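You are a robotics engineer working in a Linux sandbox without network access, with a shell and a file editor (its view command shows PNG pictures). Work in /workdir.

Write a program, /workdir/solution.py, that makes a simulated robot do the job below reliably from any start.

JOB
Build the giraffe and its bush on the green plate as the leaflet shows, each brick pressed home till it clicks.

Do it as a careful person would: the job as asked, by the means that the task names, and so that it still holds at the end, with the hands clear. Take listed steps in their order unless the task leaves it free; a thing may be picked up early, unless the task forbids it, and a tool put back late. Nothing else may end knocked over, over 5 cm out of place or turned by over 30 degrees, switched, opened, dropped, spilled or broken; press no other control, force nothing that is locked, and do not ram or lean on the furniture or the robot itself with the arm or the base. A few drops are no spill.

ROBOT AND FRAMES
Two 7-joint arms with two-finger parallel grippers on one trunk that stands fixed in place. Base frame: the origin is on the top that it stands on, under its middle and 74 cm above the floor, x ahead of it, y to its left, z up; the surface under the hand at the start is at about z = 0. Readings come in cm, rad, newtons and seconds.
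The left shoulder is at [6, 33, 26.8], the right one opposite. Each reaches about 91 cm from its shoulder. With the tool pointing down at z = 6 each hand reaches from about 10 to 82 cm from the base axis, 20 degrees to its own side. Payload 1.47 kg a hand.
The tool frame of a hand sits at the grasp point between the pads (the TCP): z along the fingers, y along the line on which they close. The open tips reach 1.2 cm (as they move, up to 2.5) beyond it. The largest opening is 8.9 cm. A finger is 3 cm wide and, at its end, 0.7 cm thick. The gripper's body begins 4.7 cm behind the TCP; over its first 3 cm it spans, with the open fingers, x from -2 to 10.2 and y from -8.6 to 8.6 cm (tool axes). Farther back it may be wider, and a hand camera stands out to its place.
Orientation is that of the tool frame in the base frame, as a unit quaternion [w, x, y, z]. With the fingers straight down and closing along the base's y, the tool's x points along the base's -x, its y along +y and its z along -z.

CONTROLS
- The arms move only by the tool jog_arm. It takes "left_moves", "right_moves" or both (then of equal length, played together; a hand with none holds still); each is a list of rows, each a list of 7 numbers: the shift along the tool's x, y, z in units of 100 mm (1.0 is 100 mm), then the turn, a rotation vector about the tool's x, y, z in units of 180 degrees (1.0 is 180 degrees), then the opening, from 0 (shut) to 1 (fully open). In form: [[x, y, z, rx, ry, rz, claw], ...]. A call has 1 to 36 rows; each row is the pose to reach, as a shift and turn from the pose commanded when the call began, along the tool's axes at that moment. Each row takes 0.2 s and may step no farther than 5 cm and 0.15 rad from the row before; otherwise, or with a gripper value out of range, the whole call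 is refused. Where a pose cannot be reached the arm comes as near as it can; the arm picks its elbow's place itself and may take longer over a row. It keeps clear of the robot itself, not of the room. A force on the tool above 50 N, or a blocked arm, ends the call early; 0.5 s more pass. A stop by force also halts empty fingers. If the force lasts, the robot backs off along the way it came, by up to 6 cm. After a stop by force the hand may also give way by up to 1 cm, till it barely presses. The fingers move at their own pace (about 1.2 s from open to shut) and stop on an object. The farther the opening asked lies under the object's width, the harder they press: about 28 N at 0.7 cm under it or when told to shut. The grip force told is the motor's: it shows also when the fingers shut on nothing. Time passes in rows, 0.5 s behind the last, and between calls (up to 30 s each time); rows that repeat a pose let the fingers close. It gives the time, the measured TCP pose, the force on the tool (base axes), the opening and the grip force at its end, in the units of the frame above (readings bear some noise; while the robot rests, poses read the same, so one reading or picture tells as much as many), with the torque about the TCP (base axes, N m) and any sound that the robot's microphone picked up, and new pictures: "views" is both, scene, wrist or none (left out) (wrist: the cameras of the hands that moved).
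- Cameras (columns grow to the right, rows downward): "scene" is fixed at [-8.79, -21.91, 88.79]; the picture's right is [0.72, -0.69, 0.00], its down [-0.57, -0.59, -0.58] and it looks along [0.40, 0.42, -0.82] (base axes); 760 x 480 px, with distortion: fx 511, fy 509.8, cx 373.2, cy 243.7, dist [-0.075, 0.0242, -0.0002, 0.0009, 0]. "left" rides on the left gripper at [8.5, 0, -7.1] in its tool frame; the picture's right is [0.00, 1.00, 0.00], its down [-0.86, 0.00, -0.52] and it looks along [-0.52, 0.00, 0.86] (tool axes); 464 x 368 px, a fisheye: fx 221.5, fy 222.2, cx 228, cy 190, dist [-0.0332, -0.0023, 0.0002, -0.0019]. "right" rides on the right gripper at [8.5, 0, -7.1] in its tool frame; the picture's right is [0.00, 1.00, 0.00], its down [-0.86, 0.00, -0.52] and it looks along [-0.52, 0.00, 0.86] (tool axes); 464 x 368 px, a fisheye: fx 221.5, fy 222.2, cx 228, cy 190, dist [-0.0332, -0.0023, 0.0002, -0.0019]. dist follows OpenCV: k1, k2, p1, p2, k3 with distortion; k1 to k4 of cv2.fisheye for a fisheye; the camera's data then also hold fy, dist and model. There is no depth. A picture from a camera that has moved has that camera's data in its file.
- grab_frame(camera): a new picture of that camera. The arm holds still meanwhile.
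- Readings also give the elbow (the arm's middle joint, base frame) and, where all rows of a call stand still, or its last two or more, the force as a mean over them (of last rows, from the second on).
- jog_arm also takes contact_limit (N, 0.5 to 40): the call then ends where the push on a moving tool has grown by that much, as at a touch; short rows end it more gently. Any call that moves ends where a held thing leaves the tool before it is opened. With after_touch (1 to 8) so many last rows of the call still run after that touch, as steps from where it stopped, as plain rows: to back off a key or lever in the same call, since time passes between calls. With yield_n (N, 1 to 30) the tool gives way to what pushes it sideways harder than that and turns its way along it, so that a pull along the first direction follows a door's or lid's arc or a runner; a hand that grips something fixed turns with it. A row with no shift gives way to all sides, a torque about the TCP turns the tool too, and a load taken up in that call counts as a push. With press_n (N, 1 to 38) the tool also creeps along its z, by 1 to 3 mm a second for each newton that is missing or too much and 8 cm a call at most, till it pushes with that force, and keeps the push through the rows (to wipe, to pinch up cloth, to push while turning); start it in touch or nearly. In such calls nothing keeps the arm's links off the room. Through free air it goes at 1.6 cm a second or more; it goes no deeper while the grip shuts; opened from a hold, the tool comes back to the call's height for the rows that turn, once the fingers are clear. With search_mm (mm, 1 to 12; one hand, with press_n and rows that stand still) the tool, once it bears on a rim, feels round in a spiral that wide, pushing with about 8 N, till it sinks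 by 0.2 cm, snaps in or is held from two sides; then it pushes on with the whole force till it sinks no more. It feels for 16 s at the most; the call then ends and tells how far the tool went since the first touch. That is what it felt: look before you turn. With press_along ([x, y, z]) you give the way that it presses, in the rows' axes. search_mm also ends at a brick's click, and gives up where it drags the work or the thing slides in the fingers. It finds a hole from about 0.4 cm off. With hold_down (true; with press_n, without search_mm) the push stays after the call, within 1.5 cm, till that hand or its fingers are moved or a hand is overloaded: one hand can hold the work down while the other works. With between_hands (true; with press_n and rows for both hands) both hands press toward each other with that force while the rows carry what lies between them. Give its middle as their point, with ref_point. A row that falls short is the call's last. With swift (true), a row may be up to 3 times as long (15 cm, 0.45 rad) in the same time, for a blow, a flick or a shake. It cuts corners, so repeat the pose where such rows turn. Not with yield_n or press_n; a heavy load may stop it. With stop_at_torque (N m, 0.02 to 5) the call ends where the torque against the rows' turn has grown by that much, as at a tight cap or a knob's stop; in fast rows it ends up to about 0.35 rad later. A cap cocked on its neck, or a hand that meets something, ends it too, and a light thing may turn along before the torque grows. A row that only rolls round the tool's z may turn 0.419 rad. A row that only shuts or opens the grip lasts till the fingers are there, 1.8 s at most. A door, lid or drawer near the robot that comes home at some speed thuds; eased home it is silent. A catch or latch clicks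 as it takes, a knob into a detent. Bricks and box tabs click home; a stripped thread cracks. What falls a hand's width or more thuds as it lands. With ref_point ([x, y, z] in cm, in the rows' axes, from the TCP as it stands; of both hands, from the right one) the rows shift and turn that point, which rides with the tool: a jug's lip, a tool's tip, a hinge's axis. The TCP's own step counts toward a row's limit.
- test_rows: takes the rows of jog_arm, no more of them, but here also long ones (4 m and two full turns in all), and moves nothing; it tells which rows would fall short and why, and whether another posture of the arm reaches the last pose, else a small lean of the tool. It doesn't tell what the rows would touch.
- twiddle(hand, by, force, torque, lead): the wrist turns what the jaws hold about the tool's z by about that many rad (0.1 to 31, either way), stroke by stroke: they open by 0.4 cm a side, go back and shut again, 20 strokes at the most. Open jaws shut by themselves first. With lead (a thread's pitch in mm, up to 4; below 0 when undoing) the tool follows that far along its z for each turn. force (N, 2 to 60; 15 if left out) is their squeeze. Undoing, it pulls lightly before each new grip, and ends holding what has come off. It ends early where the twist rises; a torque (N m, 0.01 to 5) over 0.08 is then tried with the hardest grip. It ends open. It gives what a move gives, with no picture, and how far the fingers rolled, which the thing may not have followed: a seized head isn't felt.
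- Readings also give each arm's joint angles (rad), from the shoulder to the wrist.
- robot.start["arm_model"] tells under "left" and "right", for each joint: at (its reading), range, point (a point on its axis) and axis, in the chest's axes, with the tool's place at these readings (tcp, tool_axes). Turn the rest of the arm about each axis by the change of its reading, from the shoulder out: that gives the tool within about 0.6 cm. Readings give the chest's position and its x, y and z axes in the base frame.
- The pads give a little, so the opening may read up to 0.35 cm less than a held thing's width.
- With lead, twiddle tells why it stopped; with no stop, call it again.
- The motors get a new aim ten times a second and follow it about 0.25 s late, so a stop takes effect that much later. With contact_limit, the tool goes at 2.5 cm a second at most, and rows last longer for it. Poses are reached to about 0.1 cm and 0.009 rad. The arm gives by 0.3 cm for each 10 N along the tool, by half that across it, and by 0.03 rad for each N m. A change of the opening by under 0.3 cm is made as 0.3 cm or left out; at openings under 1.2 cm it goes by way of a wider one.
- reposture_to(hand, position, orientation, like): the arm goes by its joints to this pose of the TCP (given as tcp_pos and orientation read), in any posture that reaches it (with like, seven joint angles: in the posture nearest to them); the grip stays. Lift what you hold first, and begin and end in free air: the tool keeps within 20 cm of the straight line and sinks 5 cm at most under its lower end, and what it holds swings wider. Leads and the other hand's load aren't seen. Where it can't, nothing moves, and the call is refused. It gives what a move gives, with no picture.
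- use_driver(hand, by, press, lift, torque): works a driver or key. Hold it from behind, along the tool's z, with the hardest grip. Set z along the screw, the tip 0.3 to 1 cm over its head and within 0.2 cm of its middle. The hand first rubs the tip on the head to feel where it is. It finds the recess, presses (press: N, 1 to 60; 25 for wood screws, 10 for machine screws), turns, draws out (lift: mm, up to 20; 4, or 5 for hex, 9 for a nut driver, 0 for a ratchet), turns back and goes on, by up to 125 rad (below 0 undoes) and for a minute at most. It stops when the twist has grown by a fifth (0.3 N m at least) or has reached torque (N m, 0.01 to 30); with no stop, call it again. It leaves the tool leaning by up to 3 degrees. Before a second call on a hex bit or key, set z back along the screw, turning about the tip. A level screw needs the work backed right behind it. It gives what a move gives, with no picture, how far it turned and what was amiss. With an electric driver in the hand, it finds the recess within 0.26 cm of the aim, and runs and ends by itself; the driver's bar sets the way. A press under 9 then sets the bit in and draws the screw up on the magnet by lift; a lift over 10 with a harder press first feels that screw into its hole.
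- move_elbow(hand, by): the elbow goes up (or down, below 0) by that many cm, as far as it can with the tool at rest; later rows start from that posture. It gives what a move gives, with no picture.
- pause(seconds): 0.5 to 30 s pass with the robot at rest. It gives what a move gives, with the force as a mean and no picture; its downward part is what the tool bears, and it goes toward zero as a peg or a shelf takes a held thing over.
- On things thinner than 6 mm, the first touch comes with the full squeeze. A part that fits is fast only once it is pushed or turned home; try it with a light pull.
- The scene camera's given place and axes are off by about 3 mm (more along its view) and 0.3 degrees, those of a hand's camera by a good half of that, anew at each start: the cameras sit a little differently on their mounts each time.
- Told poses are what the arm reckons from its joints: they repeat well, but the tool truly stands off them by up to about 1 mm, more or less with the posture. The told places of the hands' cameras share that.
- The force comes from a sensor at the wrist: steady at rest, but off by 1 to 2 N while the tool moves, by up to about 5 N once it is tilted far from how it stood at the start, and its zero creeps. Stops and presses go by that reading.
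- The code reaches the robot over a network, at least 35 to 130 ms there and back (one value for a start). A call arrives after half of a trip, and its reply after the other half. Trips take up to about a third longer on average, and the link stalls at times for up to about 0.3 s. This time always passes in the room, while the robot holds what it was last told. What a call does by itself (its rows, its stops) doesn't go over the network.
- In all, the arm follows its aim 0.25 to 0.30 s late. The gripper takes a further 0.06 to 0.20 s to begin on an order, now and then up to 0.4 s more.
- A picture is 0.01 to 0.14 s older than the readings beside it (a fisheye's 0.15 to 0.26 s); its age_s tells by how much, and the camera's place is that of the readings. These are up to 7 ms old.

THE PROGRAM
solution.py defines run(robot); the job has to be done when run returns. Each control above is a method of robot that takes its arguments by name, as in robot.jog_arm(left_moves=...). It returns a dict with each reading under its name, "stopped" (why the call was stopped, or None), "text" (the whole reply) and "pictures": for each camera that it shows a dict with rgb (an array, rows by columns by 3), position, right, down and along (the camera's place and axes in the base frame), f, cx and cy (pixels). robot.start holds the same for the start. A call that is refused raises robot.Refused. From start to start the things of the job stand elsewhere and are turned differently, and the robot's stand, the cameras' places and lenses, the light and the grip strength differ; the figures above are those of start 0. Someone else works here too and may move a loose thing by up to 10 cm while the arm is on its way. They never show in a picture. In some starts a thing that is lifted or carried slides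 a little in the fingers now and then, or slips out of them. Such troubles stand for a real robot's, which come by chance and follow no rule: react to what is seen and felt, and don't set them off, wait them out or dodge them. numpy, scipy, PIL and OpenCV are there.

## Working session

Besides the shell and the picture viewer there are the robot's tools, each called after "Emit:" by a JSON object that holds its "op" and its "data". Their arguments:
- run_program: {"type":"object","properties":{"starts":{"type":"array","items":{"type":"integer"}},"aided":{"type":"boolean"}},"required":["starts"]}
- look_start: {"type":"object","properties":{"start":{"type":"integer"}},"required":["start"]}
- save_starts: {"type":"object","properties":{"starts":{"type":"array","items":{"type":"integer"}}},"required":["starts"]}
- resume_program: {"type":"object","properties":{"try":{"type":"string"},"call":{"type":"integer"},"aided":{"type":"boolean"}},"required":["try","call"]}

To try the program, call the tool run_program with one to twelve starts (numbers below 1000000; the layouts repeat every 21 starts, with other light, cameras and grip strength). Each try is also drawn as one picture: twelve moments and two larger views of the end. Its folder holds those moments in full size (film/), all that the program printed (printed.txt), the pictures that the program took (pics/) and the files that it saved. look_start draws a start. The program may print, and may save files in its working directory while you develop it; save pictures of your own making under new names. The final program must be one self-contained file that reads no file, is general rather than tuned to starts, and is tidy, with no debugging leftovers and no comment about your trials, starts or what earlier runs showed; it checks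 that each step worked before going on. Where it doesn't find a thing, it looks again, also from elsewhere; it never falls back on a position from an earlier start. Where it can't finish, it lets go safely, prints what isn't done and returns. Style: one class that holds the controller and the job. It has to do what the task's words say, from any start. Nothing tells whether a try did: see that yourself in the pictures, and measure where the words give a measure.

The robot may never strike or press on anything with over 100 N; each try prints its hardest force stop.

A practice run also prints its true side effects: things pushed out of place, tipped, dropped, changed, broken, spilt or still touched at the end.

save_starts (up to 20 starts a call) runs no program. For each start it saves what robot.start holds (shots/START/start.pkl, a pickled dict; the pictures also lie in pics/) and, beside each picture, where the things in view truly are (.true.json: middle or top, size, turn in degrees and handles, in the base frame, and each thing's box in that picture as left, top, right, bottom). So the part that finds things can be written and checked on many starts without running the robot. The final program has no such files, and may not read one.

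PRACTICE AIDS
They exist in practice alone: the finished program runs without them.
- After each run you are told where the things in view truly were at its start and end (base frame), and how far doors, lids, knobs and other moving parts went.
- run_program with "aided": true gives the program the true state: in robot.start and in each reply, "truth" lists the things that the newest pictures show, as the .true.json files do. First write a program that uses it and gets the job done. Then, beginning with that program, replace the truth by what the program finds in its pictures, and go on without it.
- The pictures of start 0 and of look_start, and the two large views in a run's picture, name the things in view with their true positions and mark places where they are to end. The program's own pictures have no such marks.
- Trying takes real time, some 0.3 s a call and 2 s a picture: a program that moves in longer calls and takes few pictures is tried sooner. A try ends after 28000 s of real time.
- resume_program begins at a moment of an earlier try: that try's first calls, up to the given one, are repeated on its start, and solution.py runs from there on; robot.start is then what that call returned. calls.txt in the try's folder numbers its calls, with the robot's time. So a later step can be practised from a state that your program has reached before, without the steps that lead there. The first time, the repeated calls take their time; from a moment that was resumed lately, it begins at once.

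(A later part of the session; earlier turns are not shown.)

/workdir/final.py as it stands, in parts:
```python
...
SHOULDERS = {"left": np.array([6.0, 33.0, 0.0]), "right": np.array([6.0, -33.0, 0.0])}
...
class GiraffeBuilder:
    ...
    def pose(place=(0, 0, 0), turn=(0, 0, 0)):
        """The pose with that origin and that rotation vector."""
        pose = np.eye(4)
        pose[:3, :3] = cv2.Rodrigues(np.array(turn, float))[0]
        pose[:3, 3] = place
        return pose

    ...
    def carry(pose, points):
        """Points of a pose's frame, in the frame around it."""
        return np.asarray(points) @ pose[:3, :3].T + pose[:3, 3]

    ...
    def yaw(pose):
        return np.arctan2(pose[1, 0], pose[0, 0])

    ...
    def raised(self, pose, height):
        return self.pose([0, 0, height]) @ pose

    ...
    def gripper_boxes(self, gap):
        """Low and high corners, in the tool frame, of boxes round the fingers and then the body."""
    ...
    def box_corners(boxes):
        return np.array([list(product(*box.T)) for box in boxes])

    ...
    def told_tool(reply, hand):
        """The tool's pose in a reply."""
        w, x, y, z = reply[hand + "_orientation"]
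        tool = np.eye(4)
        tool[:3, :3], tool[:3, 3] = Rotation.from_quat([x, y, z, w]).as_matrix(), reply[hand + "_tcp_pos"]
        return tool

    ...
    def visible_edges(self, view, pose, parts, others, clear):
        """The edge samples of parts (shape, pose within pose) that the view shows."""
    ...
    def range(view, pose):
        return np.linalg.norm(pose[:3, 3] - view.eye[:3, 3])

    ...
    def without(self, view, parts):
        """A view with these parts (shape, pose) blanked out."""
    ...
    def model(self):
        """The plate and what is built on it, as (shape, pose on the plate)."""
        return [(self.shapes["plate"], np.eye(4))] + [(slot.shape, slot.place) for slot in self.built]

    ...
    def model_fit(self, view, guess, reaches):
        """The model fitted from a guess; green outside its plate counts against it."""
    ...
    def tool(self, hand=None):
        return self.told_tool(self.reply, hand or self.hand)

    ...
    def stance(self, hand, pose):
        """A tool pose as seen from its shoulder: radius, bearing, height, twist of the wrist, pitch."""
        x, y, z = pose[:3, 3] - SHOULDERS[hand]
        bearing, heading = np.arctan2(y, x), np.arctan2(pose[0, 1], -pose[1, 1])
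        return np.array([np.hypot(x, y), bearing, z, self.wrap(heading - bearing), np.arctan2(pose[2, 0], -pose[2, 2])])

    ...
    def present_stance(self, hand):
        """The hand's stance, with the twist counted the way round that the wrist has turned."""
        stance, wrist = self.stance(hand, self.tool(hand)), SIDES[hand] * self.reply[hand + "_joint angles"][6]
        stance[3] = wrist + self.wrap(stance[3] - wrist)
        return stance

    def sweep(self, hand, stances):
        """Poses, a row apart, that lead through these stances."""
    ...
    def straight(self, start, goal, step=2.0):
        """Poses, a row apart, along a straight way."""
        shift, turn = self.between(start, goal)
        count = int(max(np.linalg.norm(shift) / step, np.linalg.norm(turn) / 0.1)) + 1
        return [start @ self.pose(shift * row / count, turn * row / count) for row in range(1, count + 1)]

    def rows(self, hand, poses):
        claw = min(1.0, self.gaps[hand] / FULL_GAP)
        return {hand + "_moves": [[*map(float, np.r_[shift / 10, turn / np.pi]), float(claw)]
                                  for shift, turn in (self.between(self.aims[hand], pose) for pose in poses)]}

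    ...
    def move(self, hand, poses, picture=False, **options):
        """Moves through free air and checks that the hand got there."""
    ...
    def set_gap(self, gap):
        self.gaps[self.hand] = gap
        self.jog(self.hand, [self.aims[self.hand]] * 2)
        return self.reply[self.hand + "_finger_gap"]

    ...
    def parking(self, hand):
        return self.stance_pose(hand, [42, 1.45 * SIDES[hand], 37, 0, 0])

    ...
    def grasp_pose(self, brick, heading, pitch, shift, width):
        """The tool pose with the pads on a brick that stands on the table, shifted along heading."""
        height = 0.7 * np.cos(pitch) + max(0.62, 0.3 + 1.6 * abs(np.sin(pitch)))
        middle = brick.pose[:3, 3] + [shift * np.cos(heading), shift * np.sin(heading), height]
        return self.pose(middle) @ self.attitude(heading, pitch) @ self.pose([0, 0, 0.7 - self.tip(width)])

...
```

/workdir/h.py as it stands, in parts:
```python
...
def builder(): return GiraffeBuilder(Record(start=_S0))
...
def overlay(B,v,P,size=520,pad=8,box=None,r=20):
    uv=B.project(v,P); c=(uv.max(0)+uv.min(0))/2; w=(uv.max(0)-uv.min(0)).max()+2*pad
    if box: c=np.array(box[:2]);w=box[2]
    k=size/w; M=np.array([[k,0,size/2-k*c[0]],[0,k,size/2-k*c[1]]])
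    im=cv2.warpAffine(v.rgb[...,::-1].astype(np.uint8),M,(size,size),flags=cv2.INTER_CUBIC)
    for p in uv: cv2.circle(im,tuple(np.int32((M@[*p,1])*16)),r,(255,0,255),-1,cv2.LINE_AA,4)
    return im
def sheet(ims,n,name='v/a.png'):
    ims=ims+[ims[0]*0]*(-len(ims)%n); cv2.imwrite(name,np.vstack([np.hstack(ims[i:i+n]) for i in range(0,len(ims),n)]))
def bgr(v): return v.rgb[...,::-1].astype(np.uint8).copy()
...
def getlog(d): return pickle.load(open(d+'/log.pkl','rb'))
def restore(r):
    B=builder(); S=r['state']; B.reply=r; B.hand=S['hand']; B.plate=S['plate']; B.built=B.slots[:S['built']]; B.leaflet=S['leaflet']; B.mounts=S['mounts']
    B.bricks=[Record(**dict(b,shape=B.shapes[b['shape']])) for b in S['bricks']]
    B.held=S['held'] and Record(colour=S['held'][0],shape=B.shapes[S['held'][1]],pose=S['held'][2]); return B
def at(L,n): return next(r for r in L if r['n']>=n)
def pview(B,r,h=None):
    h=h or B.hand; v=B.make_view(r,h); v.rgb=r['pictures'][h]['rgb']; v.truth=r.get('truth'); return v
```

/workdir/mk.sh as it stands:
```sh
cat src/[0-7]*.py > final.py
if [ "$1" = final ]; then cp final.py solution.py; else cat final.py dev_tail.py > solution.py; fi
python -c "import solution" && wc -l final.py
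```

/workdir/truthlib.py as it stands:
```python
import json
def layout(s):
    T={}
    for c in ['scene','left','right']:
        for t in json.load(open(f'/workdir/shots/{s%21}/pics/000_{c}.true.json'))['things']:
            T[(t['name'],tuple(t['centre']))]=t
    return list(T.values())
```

```bash
cd /workdir; cat > t13.py <<'EOF'
from h import *
L=getlog('runs/016_start10')
ims=[]
for n in (450,459,460):
    r=at(L,n)
    if not r['pictures']: print('no pic',n); continue
    B=restore(r); v=pview(B,r); im=bgr(v)
    load=[(B.held.shape,v.tool@B.held.pose)]
    sc=B.without(v,load)
    f=B.model_fit(sc,B.plate,(4,2.5,1.5,1.5)); print(n,f.score,f.count,f.pose[:3,3],B.plate[:3,3])
    e=B.visible_edges(sc,f.pose,B.model(),[],sc.clear)
    ims.append(overlay(B,v,B.carry(f.pose,e[:,:3]),box=(228,190,330),r=12))
sheet(ims,3)
L=getlog('runs/016_start12')
for r in L:
    if 480<=r['n']<=488: print(r['n'],r['call'],r['left_tcp_pos'],r['left_force'],r['left_finger_gap'],r['left_joint angles'],[l for l in r['text'].split('\n') if not l.startswith(('left_','right_','chest','clock'))][:3])
EOF
python t13.py | cut -c1-420
```

```text
450 0.5332274769228624 1230 [ 28.863 -18.074   0.13 ] [ 28.867 -18.104   0.   ]
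459 0.27589866836186955 1235 [ 28.818 -18.05    0.043] [ 28.863 -18.074   0.   ]
460 -0.049656004685668664 1357 [ 28.954 -18.053   0.032] [ 28.863 -18.074   0.   ]
481 jog_arm [16.2, 32.5, 9.68] [0.1, -1.3, 0.5] 5.98 [0.091, -0.534, -0.045, 2.948, -0.021, 1.339, 0.014] ["left joints allow a turn about the tool's z of: [0.0, 0.0]"]
482 jog_arm [16.33, 32.6, 5.63] [-0.1, -0.8, 0.4] 5.98 [0.087, -0.361, -0.052, 2.983, -0.019, 1.133, 0.012] ["left joints allow a turn about the tool's z of: [0.0, 0.0]"]
483 jog_arm [16.34, 32.56, 3.18] [0.2, -1.2, 0.2] 5.98 [0.091, -0.241, -0.052, 2.993, -0.016, 1.002, 0.009] ["left joints allow a turn about the tool's z of: [0.175, -0.175]"]
484 jog_arm [16.37, 32.56, 3.22] [0.3, -1.1, 0.7] 4.36 [0.091, -0.243, -0.052, 2.991, -0.016, 1.002, 0.009] ["left joints allow a turn about the tool's z of: [0.175, 0.0]"]
485 jog_arm [16.37, 32.59, 3.86] [0.3, -1.0, 0.3] 4.36 [0.089, -0.276, -0.052, 2.991, -0.017, 1.037, 0.01] ["left hand out of reach, approached as far as the arm can: row 1 (row 1: the arm would meet the robot's body; short by 1.0 cm and 0.0 rad)", "left joints allow a turn about the tool's z of: [0.0, 0.0]"]
486 jog_arm [16.37, 32.58, 3.85] [0.1, -1.1, 0.4] 4.36 [0.089, -0.276, -0.052, 2.991, -0.017, 1.037, 0.01] ["left hand out of reach, approached as far as the arm can: row 1 (row 1: the arm would meet the robot's body; short by 1.6 cm and 0.0 rad)", "left joints allow a turn about the tool's z of: [0.0, 0.0]"]
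487 jog_arm [16.37, 32.58, 3.85] [0.3, -0.9, 0.3] 4.36 [0.089, -0.276, -0.052, 2.991, -0.017, 1.037, 0.01] ["left hand out of reach, approached as far as the arm can: row 1 (row 1: the arm would meet the robot's body; short by 1.6 cm and 0.0 rad)", "left joints allow a turn about the tool's z of: [0.0, 0.0]"]
488 jog_arm [16.37, 32.58, 3.85] [0.3, -1.0, 0.4] 4.36 [0.089, -0.276, -0.052, 2.991, -0.017, 1.037, 0.01] ["left hand out of reach, approached as far as the arm can: row 1 (row 1: the arm would meet the robot's body; short by 1.6 cm and 0.0 rad)", "left joints allow a turn about the tool's z of: [0.0, 0.0]"]
```

View /workdir/v/a.png

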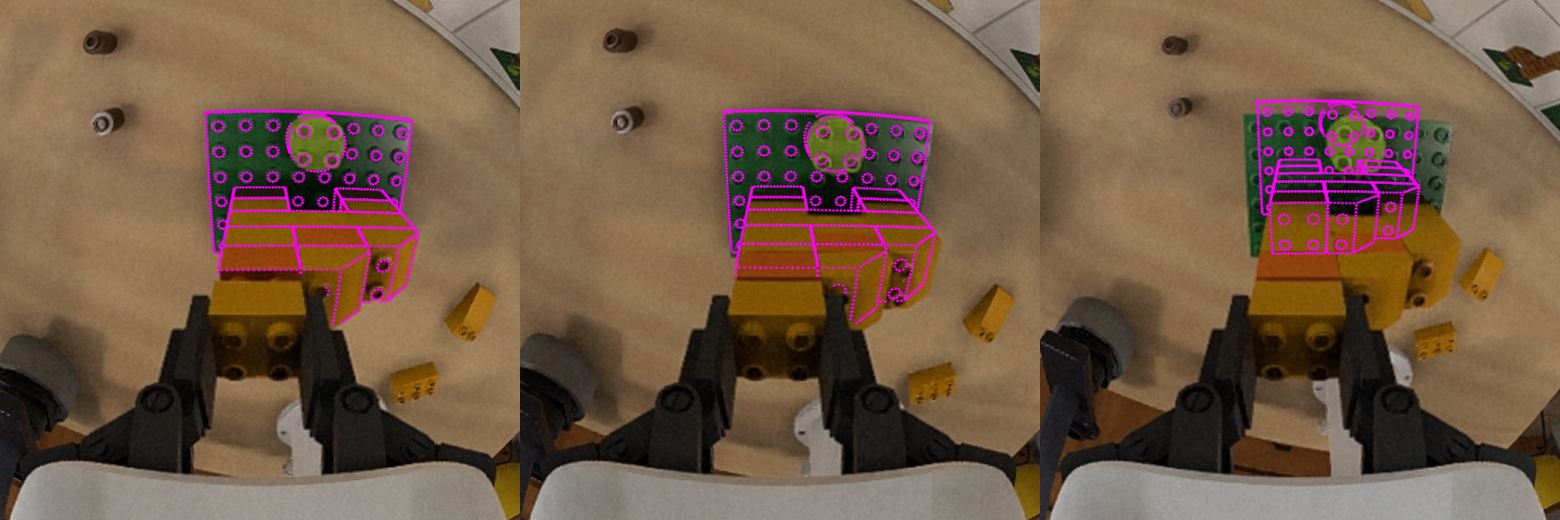

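```bash
cd /workdir; cat > t13.py <<'EOF'
from h import *
L=getlog('runs/016_start10')
B=builder()
for r in L:
    if 423<=r['n']<=462:
        T=B.told_tool(r,'right'); print(r['n'],np.array(r['right_tcp_pos']),np.degrees(T[:2,2]).round(2),np.degrees(B.yaw(T)).round(2),r['right_force'],r['right_wrist_torque'],r['right_finger_gap'],[l for l in r['text'].split('\n') if 'mean' in l or 'heard' in l][:1])
EOF
python t13.py | cut -c1-200;  grep -E "press" runs/016_start10/trace.txt | grep "clk 1" | cut -c1-130
```

```text
424 [ 26.03 -15.81  17.5 ] [ 0.13 -0.09] 22.26 [0.2, -0.1, -0.4] [0.02, 0.04, 0.02] 3.15 ['left_mean force: [-0.63, 0.1, -0.31]']
425 [ 26.16 -15.75  14.17] [ 0.02 -0.11] 22.26 [0.4, 0.2, -0.3] [-0.03, 0.07, 0.03] 3.15 []
426 [ 26.17 -15.73  14.21] [ 0.13 -0.09] 22.26 [0.5, 0.2, -0.3] [-0.03, 0.08, 0.02] 3.15 ['left_mean force: [-0.69, 0.07, -0.24]']
427 [ 26.21 -15.7   13.76] [ 0.13 -0.09] 22.26 [0.3, 0.4, 1.0] [0.0, 0.0, 0.03] 3.15 []
428 [ 26.19 -15.73  13.76] [ 0.13 -0.09] 22.26 [-0.6, 0.4, 5.9] [-0.04, 0.1, 0.02] 3.15 []
429 [ 26.19 -15.72  13.76] [0.22 0.04] 22.26 [0.6, -1.8, 11.5] [-0.13, 0.15, 0.04] 3.15 []
430 [ 26.17 -15.73  13.77] [0.56 0.11] 22.26 [1.3, 0.8, 14.1] [-0.17, 0.07, 0.04] 3.15 []
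431 [ 26.18 -15.72  13.76] [0.45 0.09] 22.26 [-0.3, -0.5, 18.5] [-0.26, 0.15, 0.03] 3.15 []
432 [ 26.17 -15.73  13.76] [0.56 0.11] 22.26 [0.1, 0.7, 20.0] [-0.25, 0.17, 0.02] 3.15 []
433 [ 26.15 -15.78  13.73] [0.32 0.18] 22.26 [0.0, -0.3, -0.1] [0.05, 0.0, 0.03] 3.15 []
434 [ 26.16 -15.78  14.17] [ 0.04 -0.22] 22.26 [0.1, 0.0, -0.6] [0.0, 0.02, 0.02] 3.15 ['left_mean force: [-0.57, 0.06, -0.33]']
435 [ 26.21 -15.72  13.71] [ 0.16 -0.2 ] 22.37 [-0.3, 0.1, 2.6] [0.0, 0.01, 0.02] 3.15 []
436 [ 26.2  -15.7   13.71] [0.34 0.07] 22.26 [1.1, -0.4, 6.9] [-0.04, 0.03, 0.01] 3.15 []
437 [ 26.19 -15.7   13.71] [0.34 0.07] 22.26 [0.0, -1.3, 12.8] [-0.08, 0.08, -0.01] 3.15 []
438 [ 26.18 -15.71  13.71] [0.43 0.2 ] 22.26 [1.4, 2.0, 14.9] [-0.18, 0.07, 0.03] 3.15 []
439 [ 26.19 -15.71  13.71] [0.45 0.09] 22.26 [0.6, 0.4, 18.0] [-0.13, 0.2, -0.02] 3.15 []
440 [ 26.18 -15.71  13.71] [0.43 0.2 ] 22.26 [0.1, 1.1, 21.4] [-0.13, 0.23, -0.04] 3.15 []
441 [ 26.18 -15.73  13.71] [0.34 0.07] 22.26 [-0.2, -0.1, 0.3] [0.0, 0.03, 0.01] 3.15 []
442 [ 26.21 -15.72  14.14] [-0.34 -0.07] 22.15 [-0.5, -0.1, -0.8] [0.03, -0.05, 0.02] 3.15 ['left_mean force: [-0.6, 0.09, -0.41]']
443 [ 26.26 -15.65  13.75] [-0.13  0.09] 22.15 [-1.1, 0.4, 3.6] [-0.01, -0.03, 0.02] 3.15 []
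444 [ 26.27 -15.66  13.74] [0.32 0.18] 22.26 [-1.1, 0.9, 6.9] [-0.04, -0.04, 0.02] 3.15 []
445 [ 26.25 -15.67  13.74] [0.43 0.2 ] 22.26 [2.0, 1.2, 11.3] [-0.12, 0.02, 0.04] 3.15 []
446 [ 26.23 -15.68  13.74] [0.52 0.34] 22.26 [0.8, 1.3, 16.1] [-0.19, -0.04, 0.02] 3.15 []
447 [ 26.23 -15.68  13.74] [0.52 0.34] 22.26 [1.2, 1.1, 17.0] [-0.16, 0.15, 0.0] 3.15 []
448 [ 26.24 -15.69  13.73] [0.47 0.56] 22.26 [-2.6, 3.6, 21.1] [-0.12, 0.16, -0.02] 3.15 []
449 [ 26.23 -15.7   13.73] [0.36 0.54] 22.26 [0.0, -0.3, 0.0] [0.01, 0.04, 0.02] 3.15 []
450 [ 26.12 -15.69  14.14] [0.09 0.13] 22.26 [0.1, -0.1, -1.0] [0.02, 0.02, 0.02] 3.15 ['left_mean force: [-0.58, 0.06, -0.38]']
451 [ 26.09 -15.73  13.71] [0.2  0.16] 22.84 [-0.4, 0.7, 3.7] [0.02, -0.01, 0.02] 3.15 []
452 [ 26.12 -15.73  13.7 ] [0.31 0.18] 22.84 [0.2, 1.5, 6.6] [0.0, 0.03, 0.02] 3.15 []
453 [ 26.11 -15.72  13.7 ] [0.45 0.09] 22.73 [0.6, -1.2, 13.0] [-0.14, 0.06, 0.03] 3.15 []
454 [ 26.11 -15.72  13.7 ] [0.54 0.23] 22.73 [0.9, 0.2, 14.2] [-0.13, 0.04, 0.03] 3.15 []
455 [ 26.1  -15.73  13.71] [0.74 0.38] 22.73 [1.6, 1.7, 15.3] [-0.11, 0.06, 0.04] 3.15 []
456 [ 26.1  -15.73  13.7 ] [0.63 0.36] 22.73 [0.9, 1.2, 17.3] [-0.16, 0.1, 0.03] 3.15 []
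457 [ 26.09 -15.73  13.69] [0.85 0.41] 22.73 [0.3, 2.0, 20.7] [-0.18, 0.1, 0.02] 3.15 []
458 [ 26.07 -15.76  13.6 ] [0.52 0.34] 22.73 [-0.1, -0.4, -1.7] [0.1, 0.01, 0.03] 3.15 []
459 [ 26.07 -15.77  14.12] [ 0.25 -0.07] 22.73 [0.0, 0.0, -1.8] [0.04, 0.03, 0.02] 3.15 ['left_mean force: [-0.62, 0.1, -0.36]']
460 [ 26.07 -15.74  20.63] [ 0.25 -0.07] 22.73 [0.1, 0.2, -1.5] [0.0, 0.06, 0.02] 3.15 ['left_mean force: [-0.63, 0.07, -0.37]']
462 [23.61 -8.13 20.67] [-0.16 -0.2 ] 48.67 [-0.2, -0.1, -1.9] [0.04, 0.02, 0.02] 3.15 []
  #47 press 19.0 -> clk 1 Fz [ 2.  7.  9. 13.] z [ 0.28  0.23  0.05 -0.04] first [0.02 0.04] last [0.01 0.03] lat 2.1
  #72 press 19.0 -> clk 1 Fz [ 3.  7. 10. 11.] z [ 0.26  0.22  0.05 -0.07] first [ 0.03 -0.01] last [0.01 0.  ] lat 2.7
  #108 press 19.0 -> clk 1 Fz [ 7. 14. 19.  8.] z [ 0.35  0.36  0.35 -0.05] first [0.04 0.02] last [-0.06 -0.  ] lat 3.0
  #154 press 19.0 -> clk 1 Fz [ 1.  8.  9. 10.] z [ 0.24  0.2   0.04 -0.09] first [0.03 0.01] last [-0.03  0.04] lat 2.2
  #188 press 19.0 -> clk 1 Fz [6. 9. 8.] z [0.29 0.24 0.03] first [0.   0.04] last [-0.02  0.  ] lat 2.0
  #245 press 19.0 -> clk 1 Fz [ 3.  6.  9. 10.] z [ 0.27  0.24  0.18 -0.03] first [0.01 0.07] last [0.02 0.01] lat 2.0
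  #267 press 19.0 -> clk 1 Fz [2. 7. 9. 9.] z [ 0.26  0.21  0.11 -0.09] first [0.01 0.03] last [-0.01 -0.  ] lat 3.0
  #311 press 19.0 -> clk 1 Fz [ 3.  8.  8. 11.] z [0.35 0.3  0.08 0.03] first [0.06 0.02] last [0.01 0.01] lat 1.9
  #368 press 19.0 -> clk 1 Fz [ 3.  6. 12. 10. 16.] z [ 0.33  0.3   0.24  0.03 -0.02] first [ 0.02 -0.01] last [0.01 0.  ] lat 2.8
  #390 press 19.0 -> clk 1 Fz [ 2.  8.  9. 10.] z [ 0.28  0.24  0.09 -0.02] first [ 0.06 -0.01] last [-0.    0.02] lat 2.4
```

```bash
cd /workdir; cat > t13.py <<'EOF'
from h import *
import re
for s in (5,10,12):
    d=f'runs/016_start{s}'; L={r['n']:r for r in getlog(d)}; prev=None
    for l in open(d+'/trace.txt'):
        if 'STEP' in l: prev=None; name=l.split('STEP')[1].strip()
        m=re.match(r'\s*#(\d+) press 19.0 -> clk (\d) Fz \[(.*?)\]',l)
        if not m: continue
        n=int(m[1]); F=np.array(m[3].split(),float); k=len(F); h=L[n]['state']['hand']
        z=np.array([L[i][h+'_tcp_pos'][2] for i in range(n-k,n+1)])
        if prev is not None: print(s,name[:18].ljust(18),'OK  ' if m[2]=='1' else 'miss',F.astype(int),((z-prev)*100).round().astype(int))
        prev=z[-1]
EOF
python t13.py | sort -k5 | cut -c1-130 | awk '/OK/{print} /miss/{if(n++%3==0)print}'
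```

```text
5 2 brown 2x2        OK   [ 3  8  8 12] [ -6 -11 -29 -38 -39]
5 1 brown 2x2        OK   [ 4  7  9 12] [ -9 -11 -31 -41 -41]
5 1 brown 2x2        miss [ 3 11 16 18 22] [-1 -1 -1 -1 -2 -1]
10 3 yellow 2x2       OK   [ 1  8  9 10] [ -9 -13 -29 -42 -42]
5 7 orange 2x2       OK   [ 3  7  9 11 16] [-10 -10 -27 -41 -45 -46]
5 3 yellow 2x2       OK   [ 3  7  9 14 20] [ -8 -13 -29 -38 -40 -40]
10 8 yellow 2x2       OK   [ 3  8  8 11] [ -6 -11 -33 -38 -38]
5 4 yellow 2x2       OK   [ 4  7  9 12] [-10 -12 -29 -39 -39]
5 8 yellow 2x2       OK   [ 4  9  8 11] [-10 -16 -30 -40 -39]
12 7 orange 2x2       OK   [3 5 7] [-10 -15 -38 -38]
10 4 yellow 2x2       OK   [6 9 8] [-10 -15 -36 -36]
5 8 yellow 2x2       miss [ 3  9 12 19 20] [-1 -1 -2 -2 -2 -2]
12 7 orange 2x2       miss [ 5  8 14 16 18 20] [-1  0 -1  0  0  0  0]
12 7 orange 2x2       miss [ 5 11 15 17 20] [ 2  2  2 -1  0 -1]
5 13 yellow 2x3      OK   [ 2  5  9 10 11] [ -6 -12 -14 -32 -41 -41]
5 10 orange 2x2      OK   [ 2  6  8  9 16] [ -8 -13 -26 -43 -44 -44]
12 11 yellow 2x2      OK   [ 4  7  8 10] [-12 -15 -24 -41 -41]
5 12 orange 2x2      OK   [ 4  7  9  9 14] [ -4  -7 -16 -39 -39 -39]
5 12 orange 2x2      miss [ 3  8 12 16 18 20] [-1 -2 -2  0  0  0  0]
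10 11 yellow 2x2      miss [ 4  8 12 17 18 22] [4 3 3 3 3 2 2]
10 11 yellow 2x2      miss [ 5  8 14 15 16 18 22] [ -2  -3  -3  -3  -2  -3  -4 -13]
12 10 orange 2x2      miss [ 5 10 14 20] [ 0 -1  0  0 -9]
5 15 brown 1x1 round OK   [ 3  3  6 11 16 17] [ -6 -24 -32 -32 -34 -43 -43]
5 15 brown 1x1 round miss [ 5  8 11 16 18 19] [ 2  3  3  2  0 -5 -5]
5 9 yellow 2x2 slope OK   [ 0  0  5  9 11 12 18] [ 18 -11 -14 -14 -17 -37 -37 -34]
10 6 yellow 2x2 slope OK   [ 3  6  9 10] [-11 -14 -20 -41 -41]
10 9 yellow 2x2 slope OK   [ 3  6 12 10 16] [ -4  -7 -13 -34 -39 -40]
12 6 yellow 2x2 slope OK   [ 4  8  9 12] [-10 -13 -29 -42 -43]
5 6 yellow 2x2 slope miss [ 4  8 16 17 18 19] [ 3  3  2  2  2  2 -1]
5 6 yellow 2x2 slope miss [ 5  8 14 16 18 20] [ 1  1  0 -1 -2 -2  0]
5 6 yellow 2x2 slope miss [ 5  9 15 16 17 17 21] [ 1  1  0  0  0  0 -1 -1]
12 6 yellow 2x2 slope miss [ 5 11 13 20] [0 1 1 1 1]
```

```bash
cd /workdir; cat > e6.py <<'EOF'

def run(robot):
    B=GiraffeBuilder(robot); h='left'; out=[]
    def lim(psi,pitch,gap,bear,z=None):
        pitch=np.radians(pitch); psi=np.radians(psi); B.gaps[h]=gap
        def pose(r):
            b=Record(pose=B.pose(SHOULDERS[h]+[r*np.cos(bear),r*np.sin(bear),0])); return B.grasp_pose(b,bear+psi,pitch,0,3.17)
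        st=B.present_stance(h); far=B.stance(h,B.raised(pose(26),8))
        way=B.sweep(h,[st,np.r_[st[:3],far[3],0],far])[::-3][::-1]
        rs=np.arange(16,5.9,-0.5); n=len(way)+1
        t=robot.test_rows(**B.rows(h,way+[pose(22)]+[pose(r) for r in rs]))['text']
        import re
        m=re.search(r'short: row (\d+).*?\(row \d+: (.*?);',t)
        if not m: return 'all'
        k=int(m[1])-n-2
        if k<0: return f'early({int(m[1])}/{n}) '+m[2][:30]
        P=pose(rs[k]); fb=B.gripper_boxes(gap)[[0,4]]; pts=np.vstack([np.linspace(a,b,5) for c in B.box_corners(fb) for a in c for b in c])
        return f'{rs[k]:.1f} tipr {np.hypot(*(B.carry(P,pts)-SHOULDERS[h])[:,:2].T).min():.1f} '+m[2][15:40]
    for bear in (0.9,0.0):
        B.gaps[h]=8.89; B.move(h,B.sweep(h,[B.present_stance(h),np.array([32,bear,28,0,0])]))
        if bear==0.9: B.gaps['right']=8.89; B.move('right',B.straight(B.tool('right'),B.parking('right'),3.5))
        for gap in (3.2,5.9):
            for psi,pitch in [(0,-25),(0,-35),(20,-35),(-20,-35),(40,-35),(-40,-35),(60,-35),(155,35),(155,50),(-155,50),(155,60),(135,50),(-135,50),(115,50)][:None if gap==3.2 else 2]:
                print(bear,gap,psi,pitch,lim(psi,pitch,gap,bear))
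    B.set_gap(3.2)
    for psi,pitch in [(0,-25),(0,-35)]: print('really 3.2',psi,pitch,lim(psi,pitch,3.2,0.0))
EOF
sh mk.sh final; cat final.py e6.py > solution.py
```

```text
1286 final.py
```

Emit:
{"op": "run_program", "data": {"starts": [12], "aided": true}}

```text
start 12: the program crashed; ended at 8 s after 2 calls; force stops 0; side effects: none; picture: runs/017_start12/film.png
truly, at the start (base frame, cm): green base plate middle [25.1, 14.1, 0.5], turned 114.0 degrees; brown two-by-two brick middle [9.2, 50.1, 1.2], turned -23.0 degrees; brown two-by-two brick middle [24.7, 41.5, 1.2], turned -178.0 degrees; light green round brick middle [22.6, 33.2, 1.2], turned -39.0 degrees; yellow two-by-two brick middle [35.9, 35.1, 1.2], turned 157.0 degrees; yellow two-by-two brick middle [34.4, 49.9, 1.2], turned -132.0 degrees; yellow two-by-six brick middle [21.1, -15.0, 1.2], turned -39.0 degrees; yellow two-by-two sloped brick middle [29.7, 31.3, 1.2], turned -105.0 degrees; orange two-by-two brick middle [33.6, 42.1, 1.2], turned -104.0 degrees; yellow two-by-two brick middle [16.9, 50.9, 1.2], turned -76.0 degrees; yellow two-by-two sloped brick middle [18.1, 39.7, 1.2], turned -149.0 degrees; orange two-by-two brick middle [14.6, 57.2, 1.2], turned -121.0 degrees; yellow two-by-two brick middle [23.4, 56.4, 1.2], turned 168.0 degrees; orange two-by-two brick middle [15.4, 32.6, 1.2], turned -126.0 degrees; yellow two-by-three brick middle [11.5, 4.6, 1.2], turned 138.0 degrees; yellow two-by-three sloped brick middle [26.4, 1.3, 1.2], turned -15.0 degrees
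truly, at the end (base frame, cm): green base plate middle [25.1, 14.1, 0.5], turned 114.0 degrees; brown two-by-two brick middle [9.2, 50.1, 1.2], turned -23.0 degrees; brown two-by-two brick middle [24.7, 41.5, 1.2], turned -178.0 degrees; light green round brick middle [22.6, 33.2, 1.2], turned -39.0 degrees; yellow two-by-two brick middle [35.9, 35.1, 1.2], turned 157.0 degrees; yellow two-by-two brick middle [34.4, 49.9, 1.2], turned -132.0 degrees; yellow two-by-six brick middle [21.1, -15.0, 1.2], turned -39.0 degrees; yellow two-by-two sloped brick middle [29.7, 31.3, 1.2], turned -105.0 degrees; orange two-by-two brick middle [33.6, 42.1, 1.2], turned -104.0 degrees; yellow two-by-two brick middle [16.9, 50.9, 1.2], turned -76.0 degrees; yellow two-by-two sloped brick middle [18.1, 39.7, 1.2], turned -149.0 degrees; orange two-by-two brick middle [14.6, 57.2, 1.2], turned -121.0 degrees; yellow two-by-two brick middle [23.4, 56.4, 1.2], turned 168.0 degrees; orange two-by-two brick middle [15.4, 32.6, 1.2], turned -126.0 degrees; yellow two-by-three sloped brick middle [26.4, 1.3, 1.2], turned -15.0 degrees; brown round brick middle [38.9, 40.3, 1.2], turned 178.0 degrees
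Traceback (most recent call last):
  File "solution.py", line 1307, in run
    if bear==0.9: B.gaps['right']=8.89; B.move('right',B.straight(B.tool('right'),B.parking('right'),3.5))
                                        ~~~~~~^^^^^^^^^^^^^^^^^^^^^^^^^^^^^^^^^^^^^^^^^^^^^^^^^^^^^^^^^^^^
  File "solution.py", line 667, in move
    raise RuntimeError(f"the {hand} hand did not get through: {self.reply['stopped'] or 'out of reach'}")
RuntimeError: the right hand did not get through: out of reach
```

```bash
cd /workdir; sed -i "/if bear==0.9: B.gaps/d" e6.py; cat final.py e6.py > solution.py
```

```text
(no output)
```

Emit:
{"op": "run_program", "data": {"starts": [12], "aided": true}}

```text
start 12: the program ran to its end; ended at 12 s after 37 calls; force stops 0; side effects: none; picture: runs/018_start12/film.png
truly, at the start (base frame, cm): green base plate middle [25.1, 14.1, 0.5], turned 114.0 degrees; brown two-by-two brick middle [9.2, 50.1, 1.2], turned -23.0 degrees; brown two-by-two brick middle [24.7, 41.5, 1.2], turned -178.0 degrees; light green round brick middle [22.6, 33.2, 1.2], turned -39.0 degrees; yellow two-by-two brick middle [35.9, 35.1, 1.2], turned 157.0 degrees; yellow two-by-two brick middle [34.4, 49.9, 1.2], turned -132.0 degrees; yellow two-by-six brick middle [21.1, -15.0, 1.2], turned -39.0 degrees; yellow two-by-two sloped brick middle [29.7, 31.3, 1.2], turned -105.0 degrees; orange two-by-two brick middle [33.6, 42.1, 1.2], turned -104.0 degrees; yellow two-by-two brick middle [16.9, 50.9, 1.2], turned -76.0 degrees; yellow two-by-two sloped brick middle [18.1, 39.7, 1.2], turned -149.0 degrees; orange two-by-two brick middle [14.6, 57.2, 1.2], turned -121.0 degrees; yellow two-by-two brick middle [23.4, 56.4, 1.2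], turned 168.0 degrees; orange two-by-two brick middle [15.4, 32.6, 1.2], turned -126.0 degrees; yellow two-by-three brick middle [11.5, 4.6, 1.2], turned 138.0 degrees; yellow two-by-three sloped brick middle [26.4, 1.3, 1.2], turned -15.0 degrees
truly, at the end (base frame, cm): green base plate middle [25.1, 14.1, 0.5], turned 114.0 degrees; brown two-by-two brick middle [9.2, 50.1, 1.2], turned -23.0 degrees; brown two-by-two brick middle [24.7, 41.5, 1.2], turned -178.0 degrees; light green round brick middle [22.6, 33.2, 1.2], turned -39.0 degrees; yellow two-by-two brick middle [35.9, 35.1, 1.2], turned 157.0 degrees; yellow two-by-two brick middle [34.4, 49.9, 1.2], turned -132.0 degrees; yellow two-by-six brick middle [21.1, -15.0, 1.2], turned -39.0 degrees; yellow two-by-two sloped brick middle [29.7, 31.3, 1.2], turned -105.0 degrees; orange two-by-two brick middle [33.6, 42.1, 1.2], turned -104.0 degrees; yellow two-by-two brick middle [16.9, 50.9, 1.2], turned -76.0 degrees; yellow two-by-two sloped brick middle [18.1, 39.7, 1.2], turned -149.0 degrees; orange two-by-two brick middle [14.6, 57.2, 1.2], turned -121.0 degrees; yellow two-by-two brick middle [23.4, 56.4, 1.2], turned 168.0 degrees; orange two-by-two brick middle [15.4, 32.6, 1.2], turned -126.0 degrees; yellow two-by-three brick middle [11.5, 4.6, 1.2], turned 138.0 degrees; yellow two-by-three sloped brick middle [26.4, 1.3, 1.2], turned -15.0 degrees
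0.9 3.2 0 -25 8.0 tipr 6.5 eet the robot's body
0.9 3.2 0 -35 8.0 tipr 6.5 eet the robot's body
0.9 3.2 20 -35 7.5 tipr 5.3 eet the robot's body
0.9 3.2 -20 -35 9.5 tipr 7.3 eet the robot's body
0.9 3.2 40 -35 10.0 tipr 7.2 eet the robot's body
0.9 3.2 -40 -35 11.5 tipr 8.7 eet the robot's body
0.9 3.2 60 -35 12.0 tipr 9.2 eet the robot's body
0.9 3.2 155 35 10.5 tipr 8.1 eet the robot's body
0.9 3.2 155 50 10.0 tipr 7.7 eet the robot's body
0.9 3.2 -155 50 7.5 tipr 5.3 eet the robot's body
0.9 3.2 155 60 9.5 tipr 7.4 eet the robot's body
0.9 3.2 135 50 11.5 tipr 8.8 eet the robot's body
0.9 3.2 -135 50 10.0 tipr 7.3 eet the robot's body
0.9 3.2 115 50 12.5 tipr 9.8 eet the robot's body
0.9 5.9 0 -25 8.0 tipr 7.1 eet the robot's body
0.9 5.9 0 -35 8.0 tipr 7.1 eet the robot's body
0.0 3.2 0 -25 8.5 tipr 6.9 eet the robot's body
0.0 3.2 0 -35 7.5 tipr 6.0 eet the robot's body
0.0 3.2 20 -35 9.5 tipr 7.3 eet the robot's body
0.0 3.2 -20 -35 9.5 tipr 7.3 eet the robot's body
0.0 3.2 40 -35 11.5 tipr 8.7 eet the robot's body
0.0 3.2 -40 -35 11.5 tipr 8.7 eet the robot's body
0.0 3.2 60 -35 13.0 tipr 10.2 eet the robot's body
0.0 3.2 155 35 10.5 tipr 8.1 eet the robot's body
0.0 3.2 155 50 9.5 tipr 7.3 eet the robot's body
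0.0 3.2 -155 50 9.5 tipr 7.3 eet the robot's body
0.0 3.2 155 60 9.5 tipr 7.4 eet the robot's body
0.0 3.2 135 50 11.5 tipr 8.8 eet the robot's body
0.0 3.2 -135 50 11.5 tipr 8.8 eet the robot's body
0.0 3.2 115 50 13.0 tipr 10.3 eet the robot's body
0.0 5.9 0 -25 8.5 tipr 7.5 eet the robot's body
0.0 5.9 0 -35 7.5 tipr 6.7 eet the robot's body
really 3.2 0 -25 9.0 tipr 7.4 eet the robot's body
really 3.2 0 -35 9.0 tipr 7.5 eet the robot's body
```

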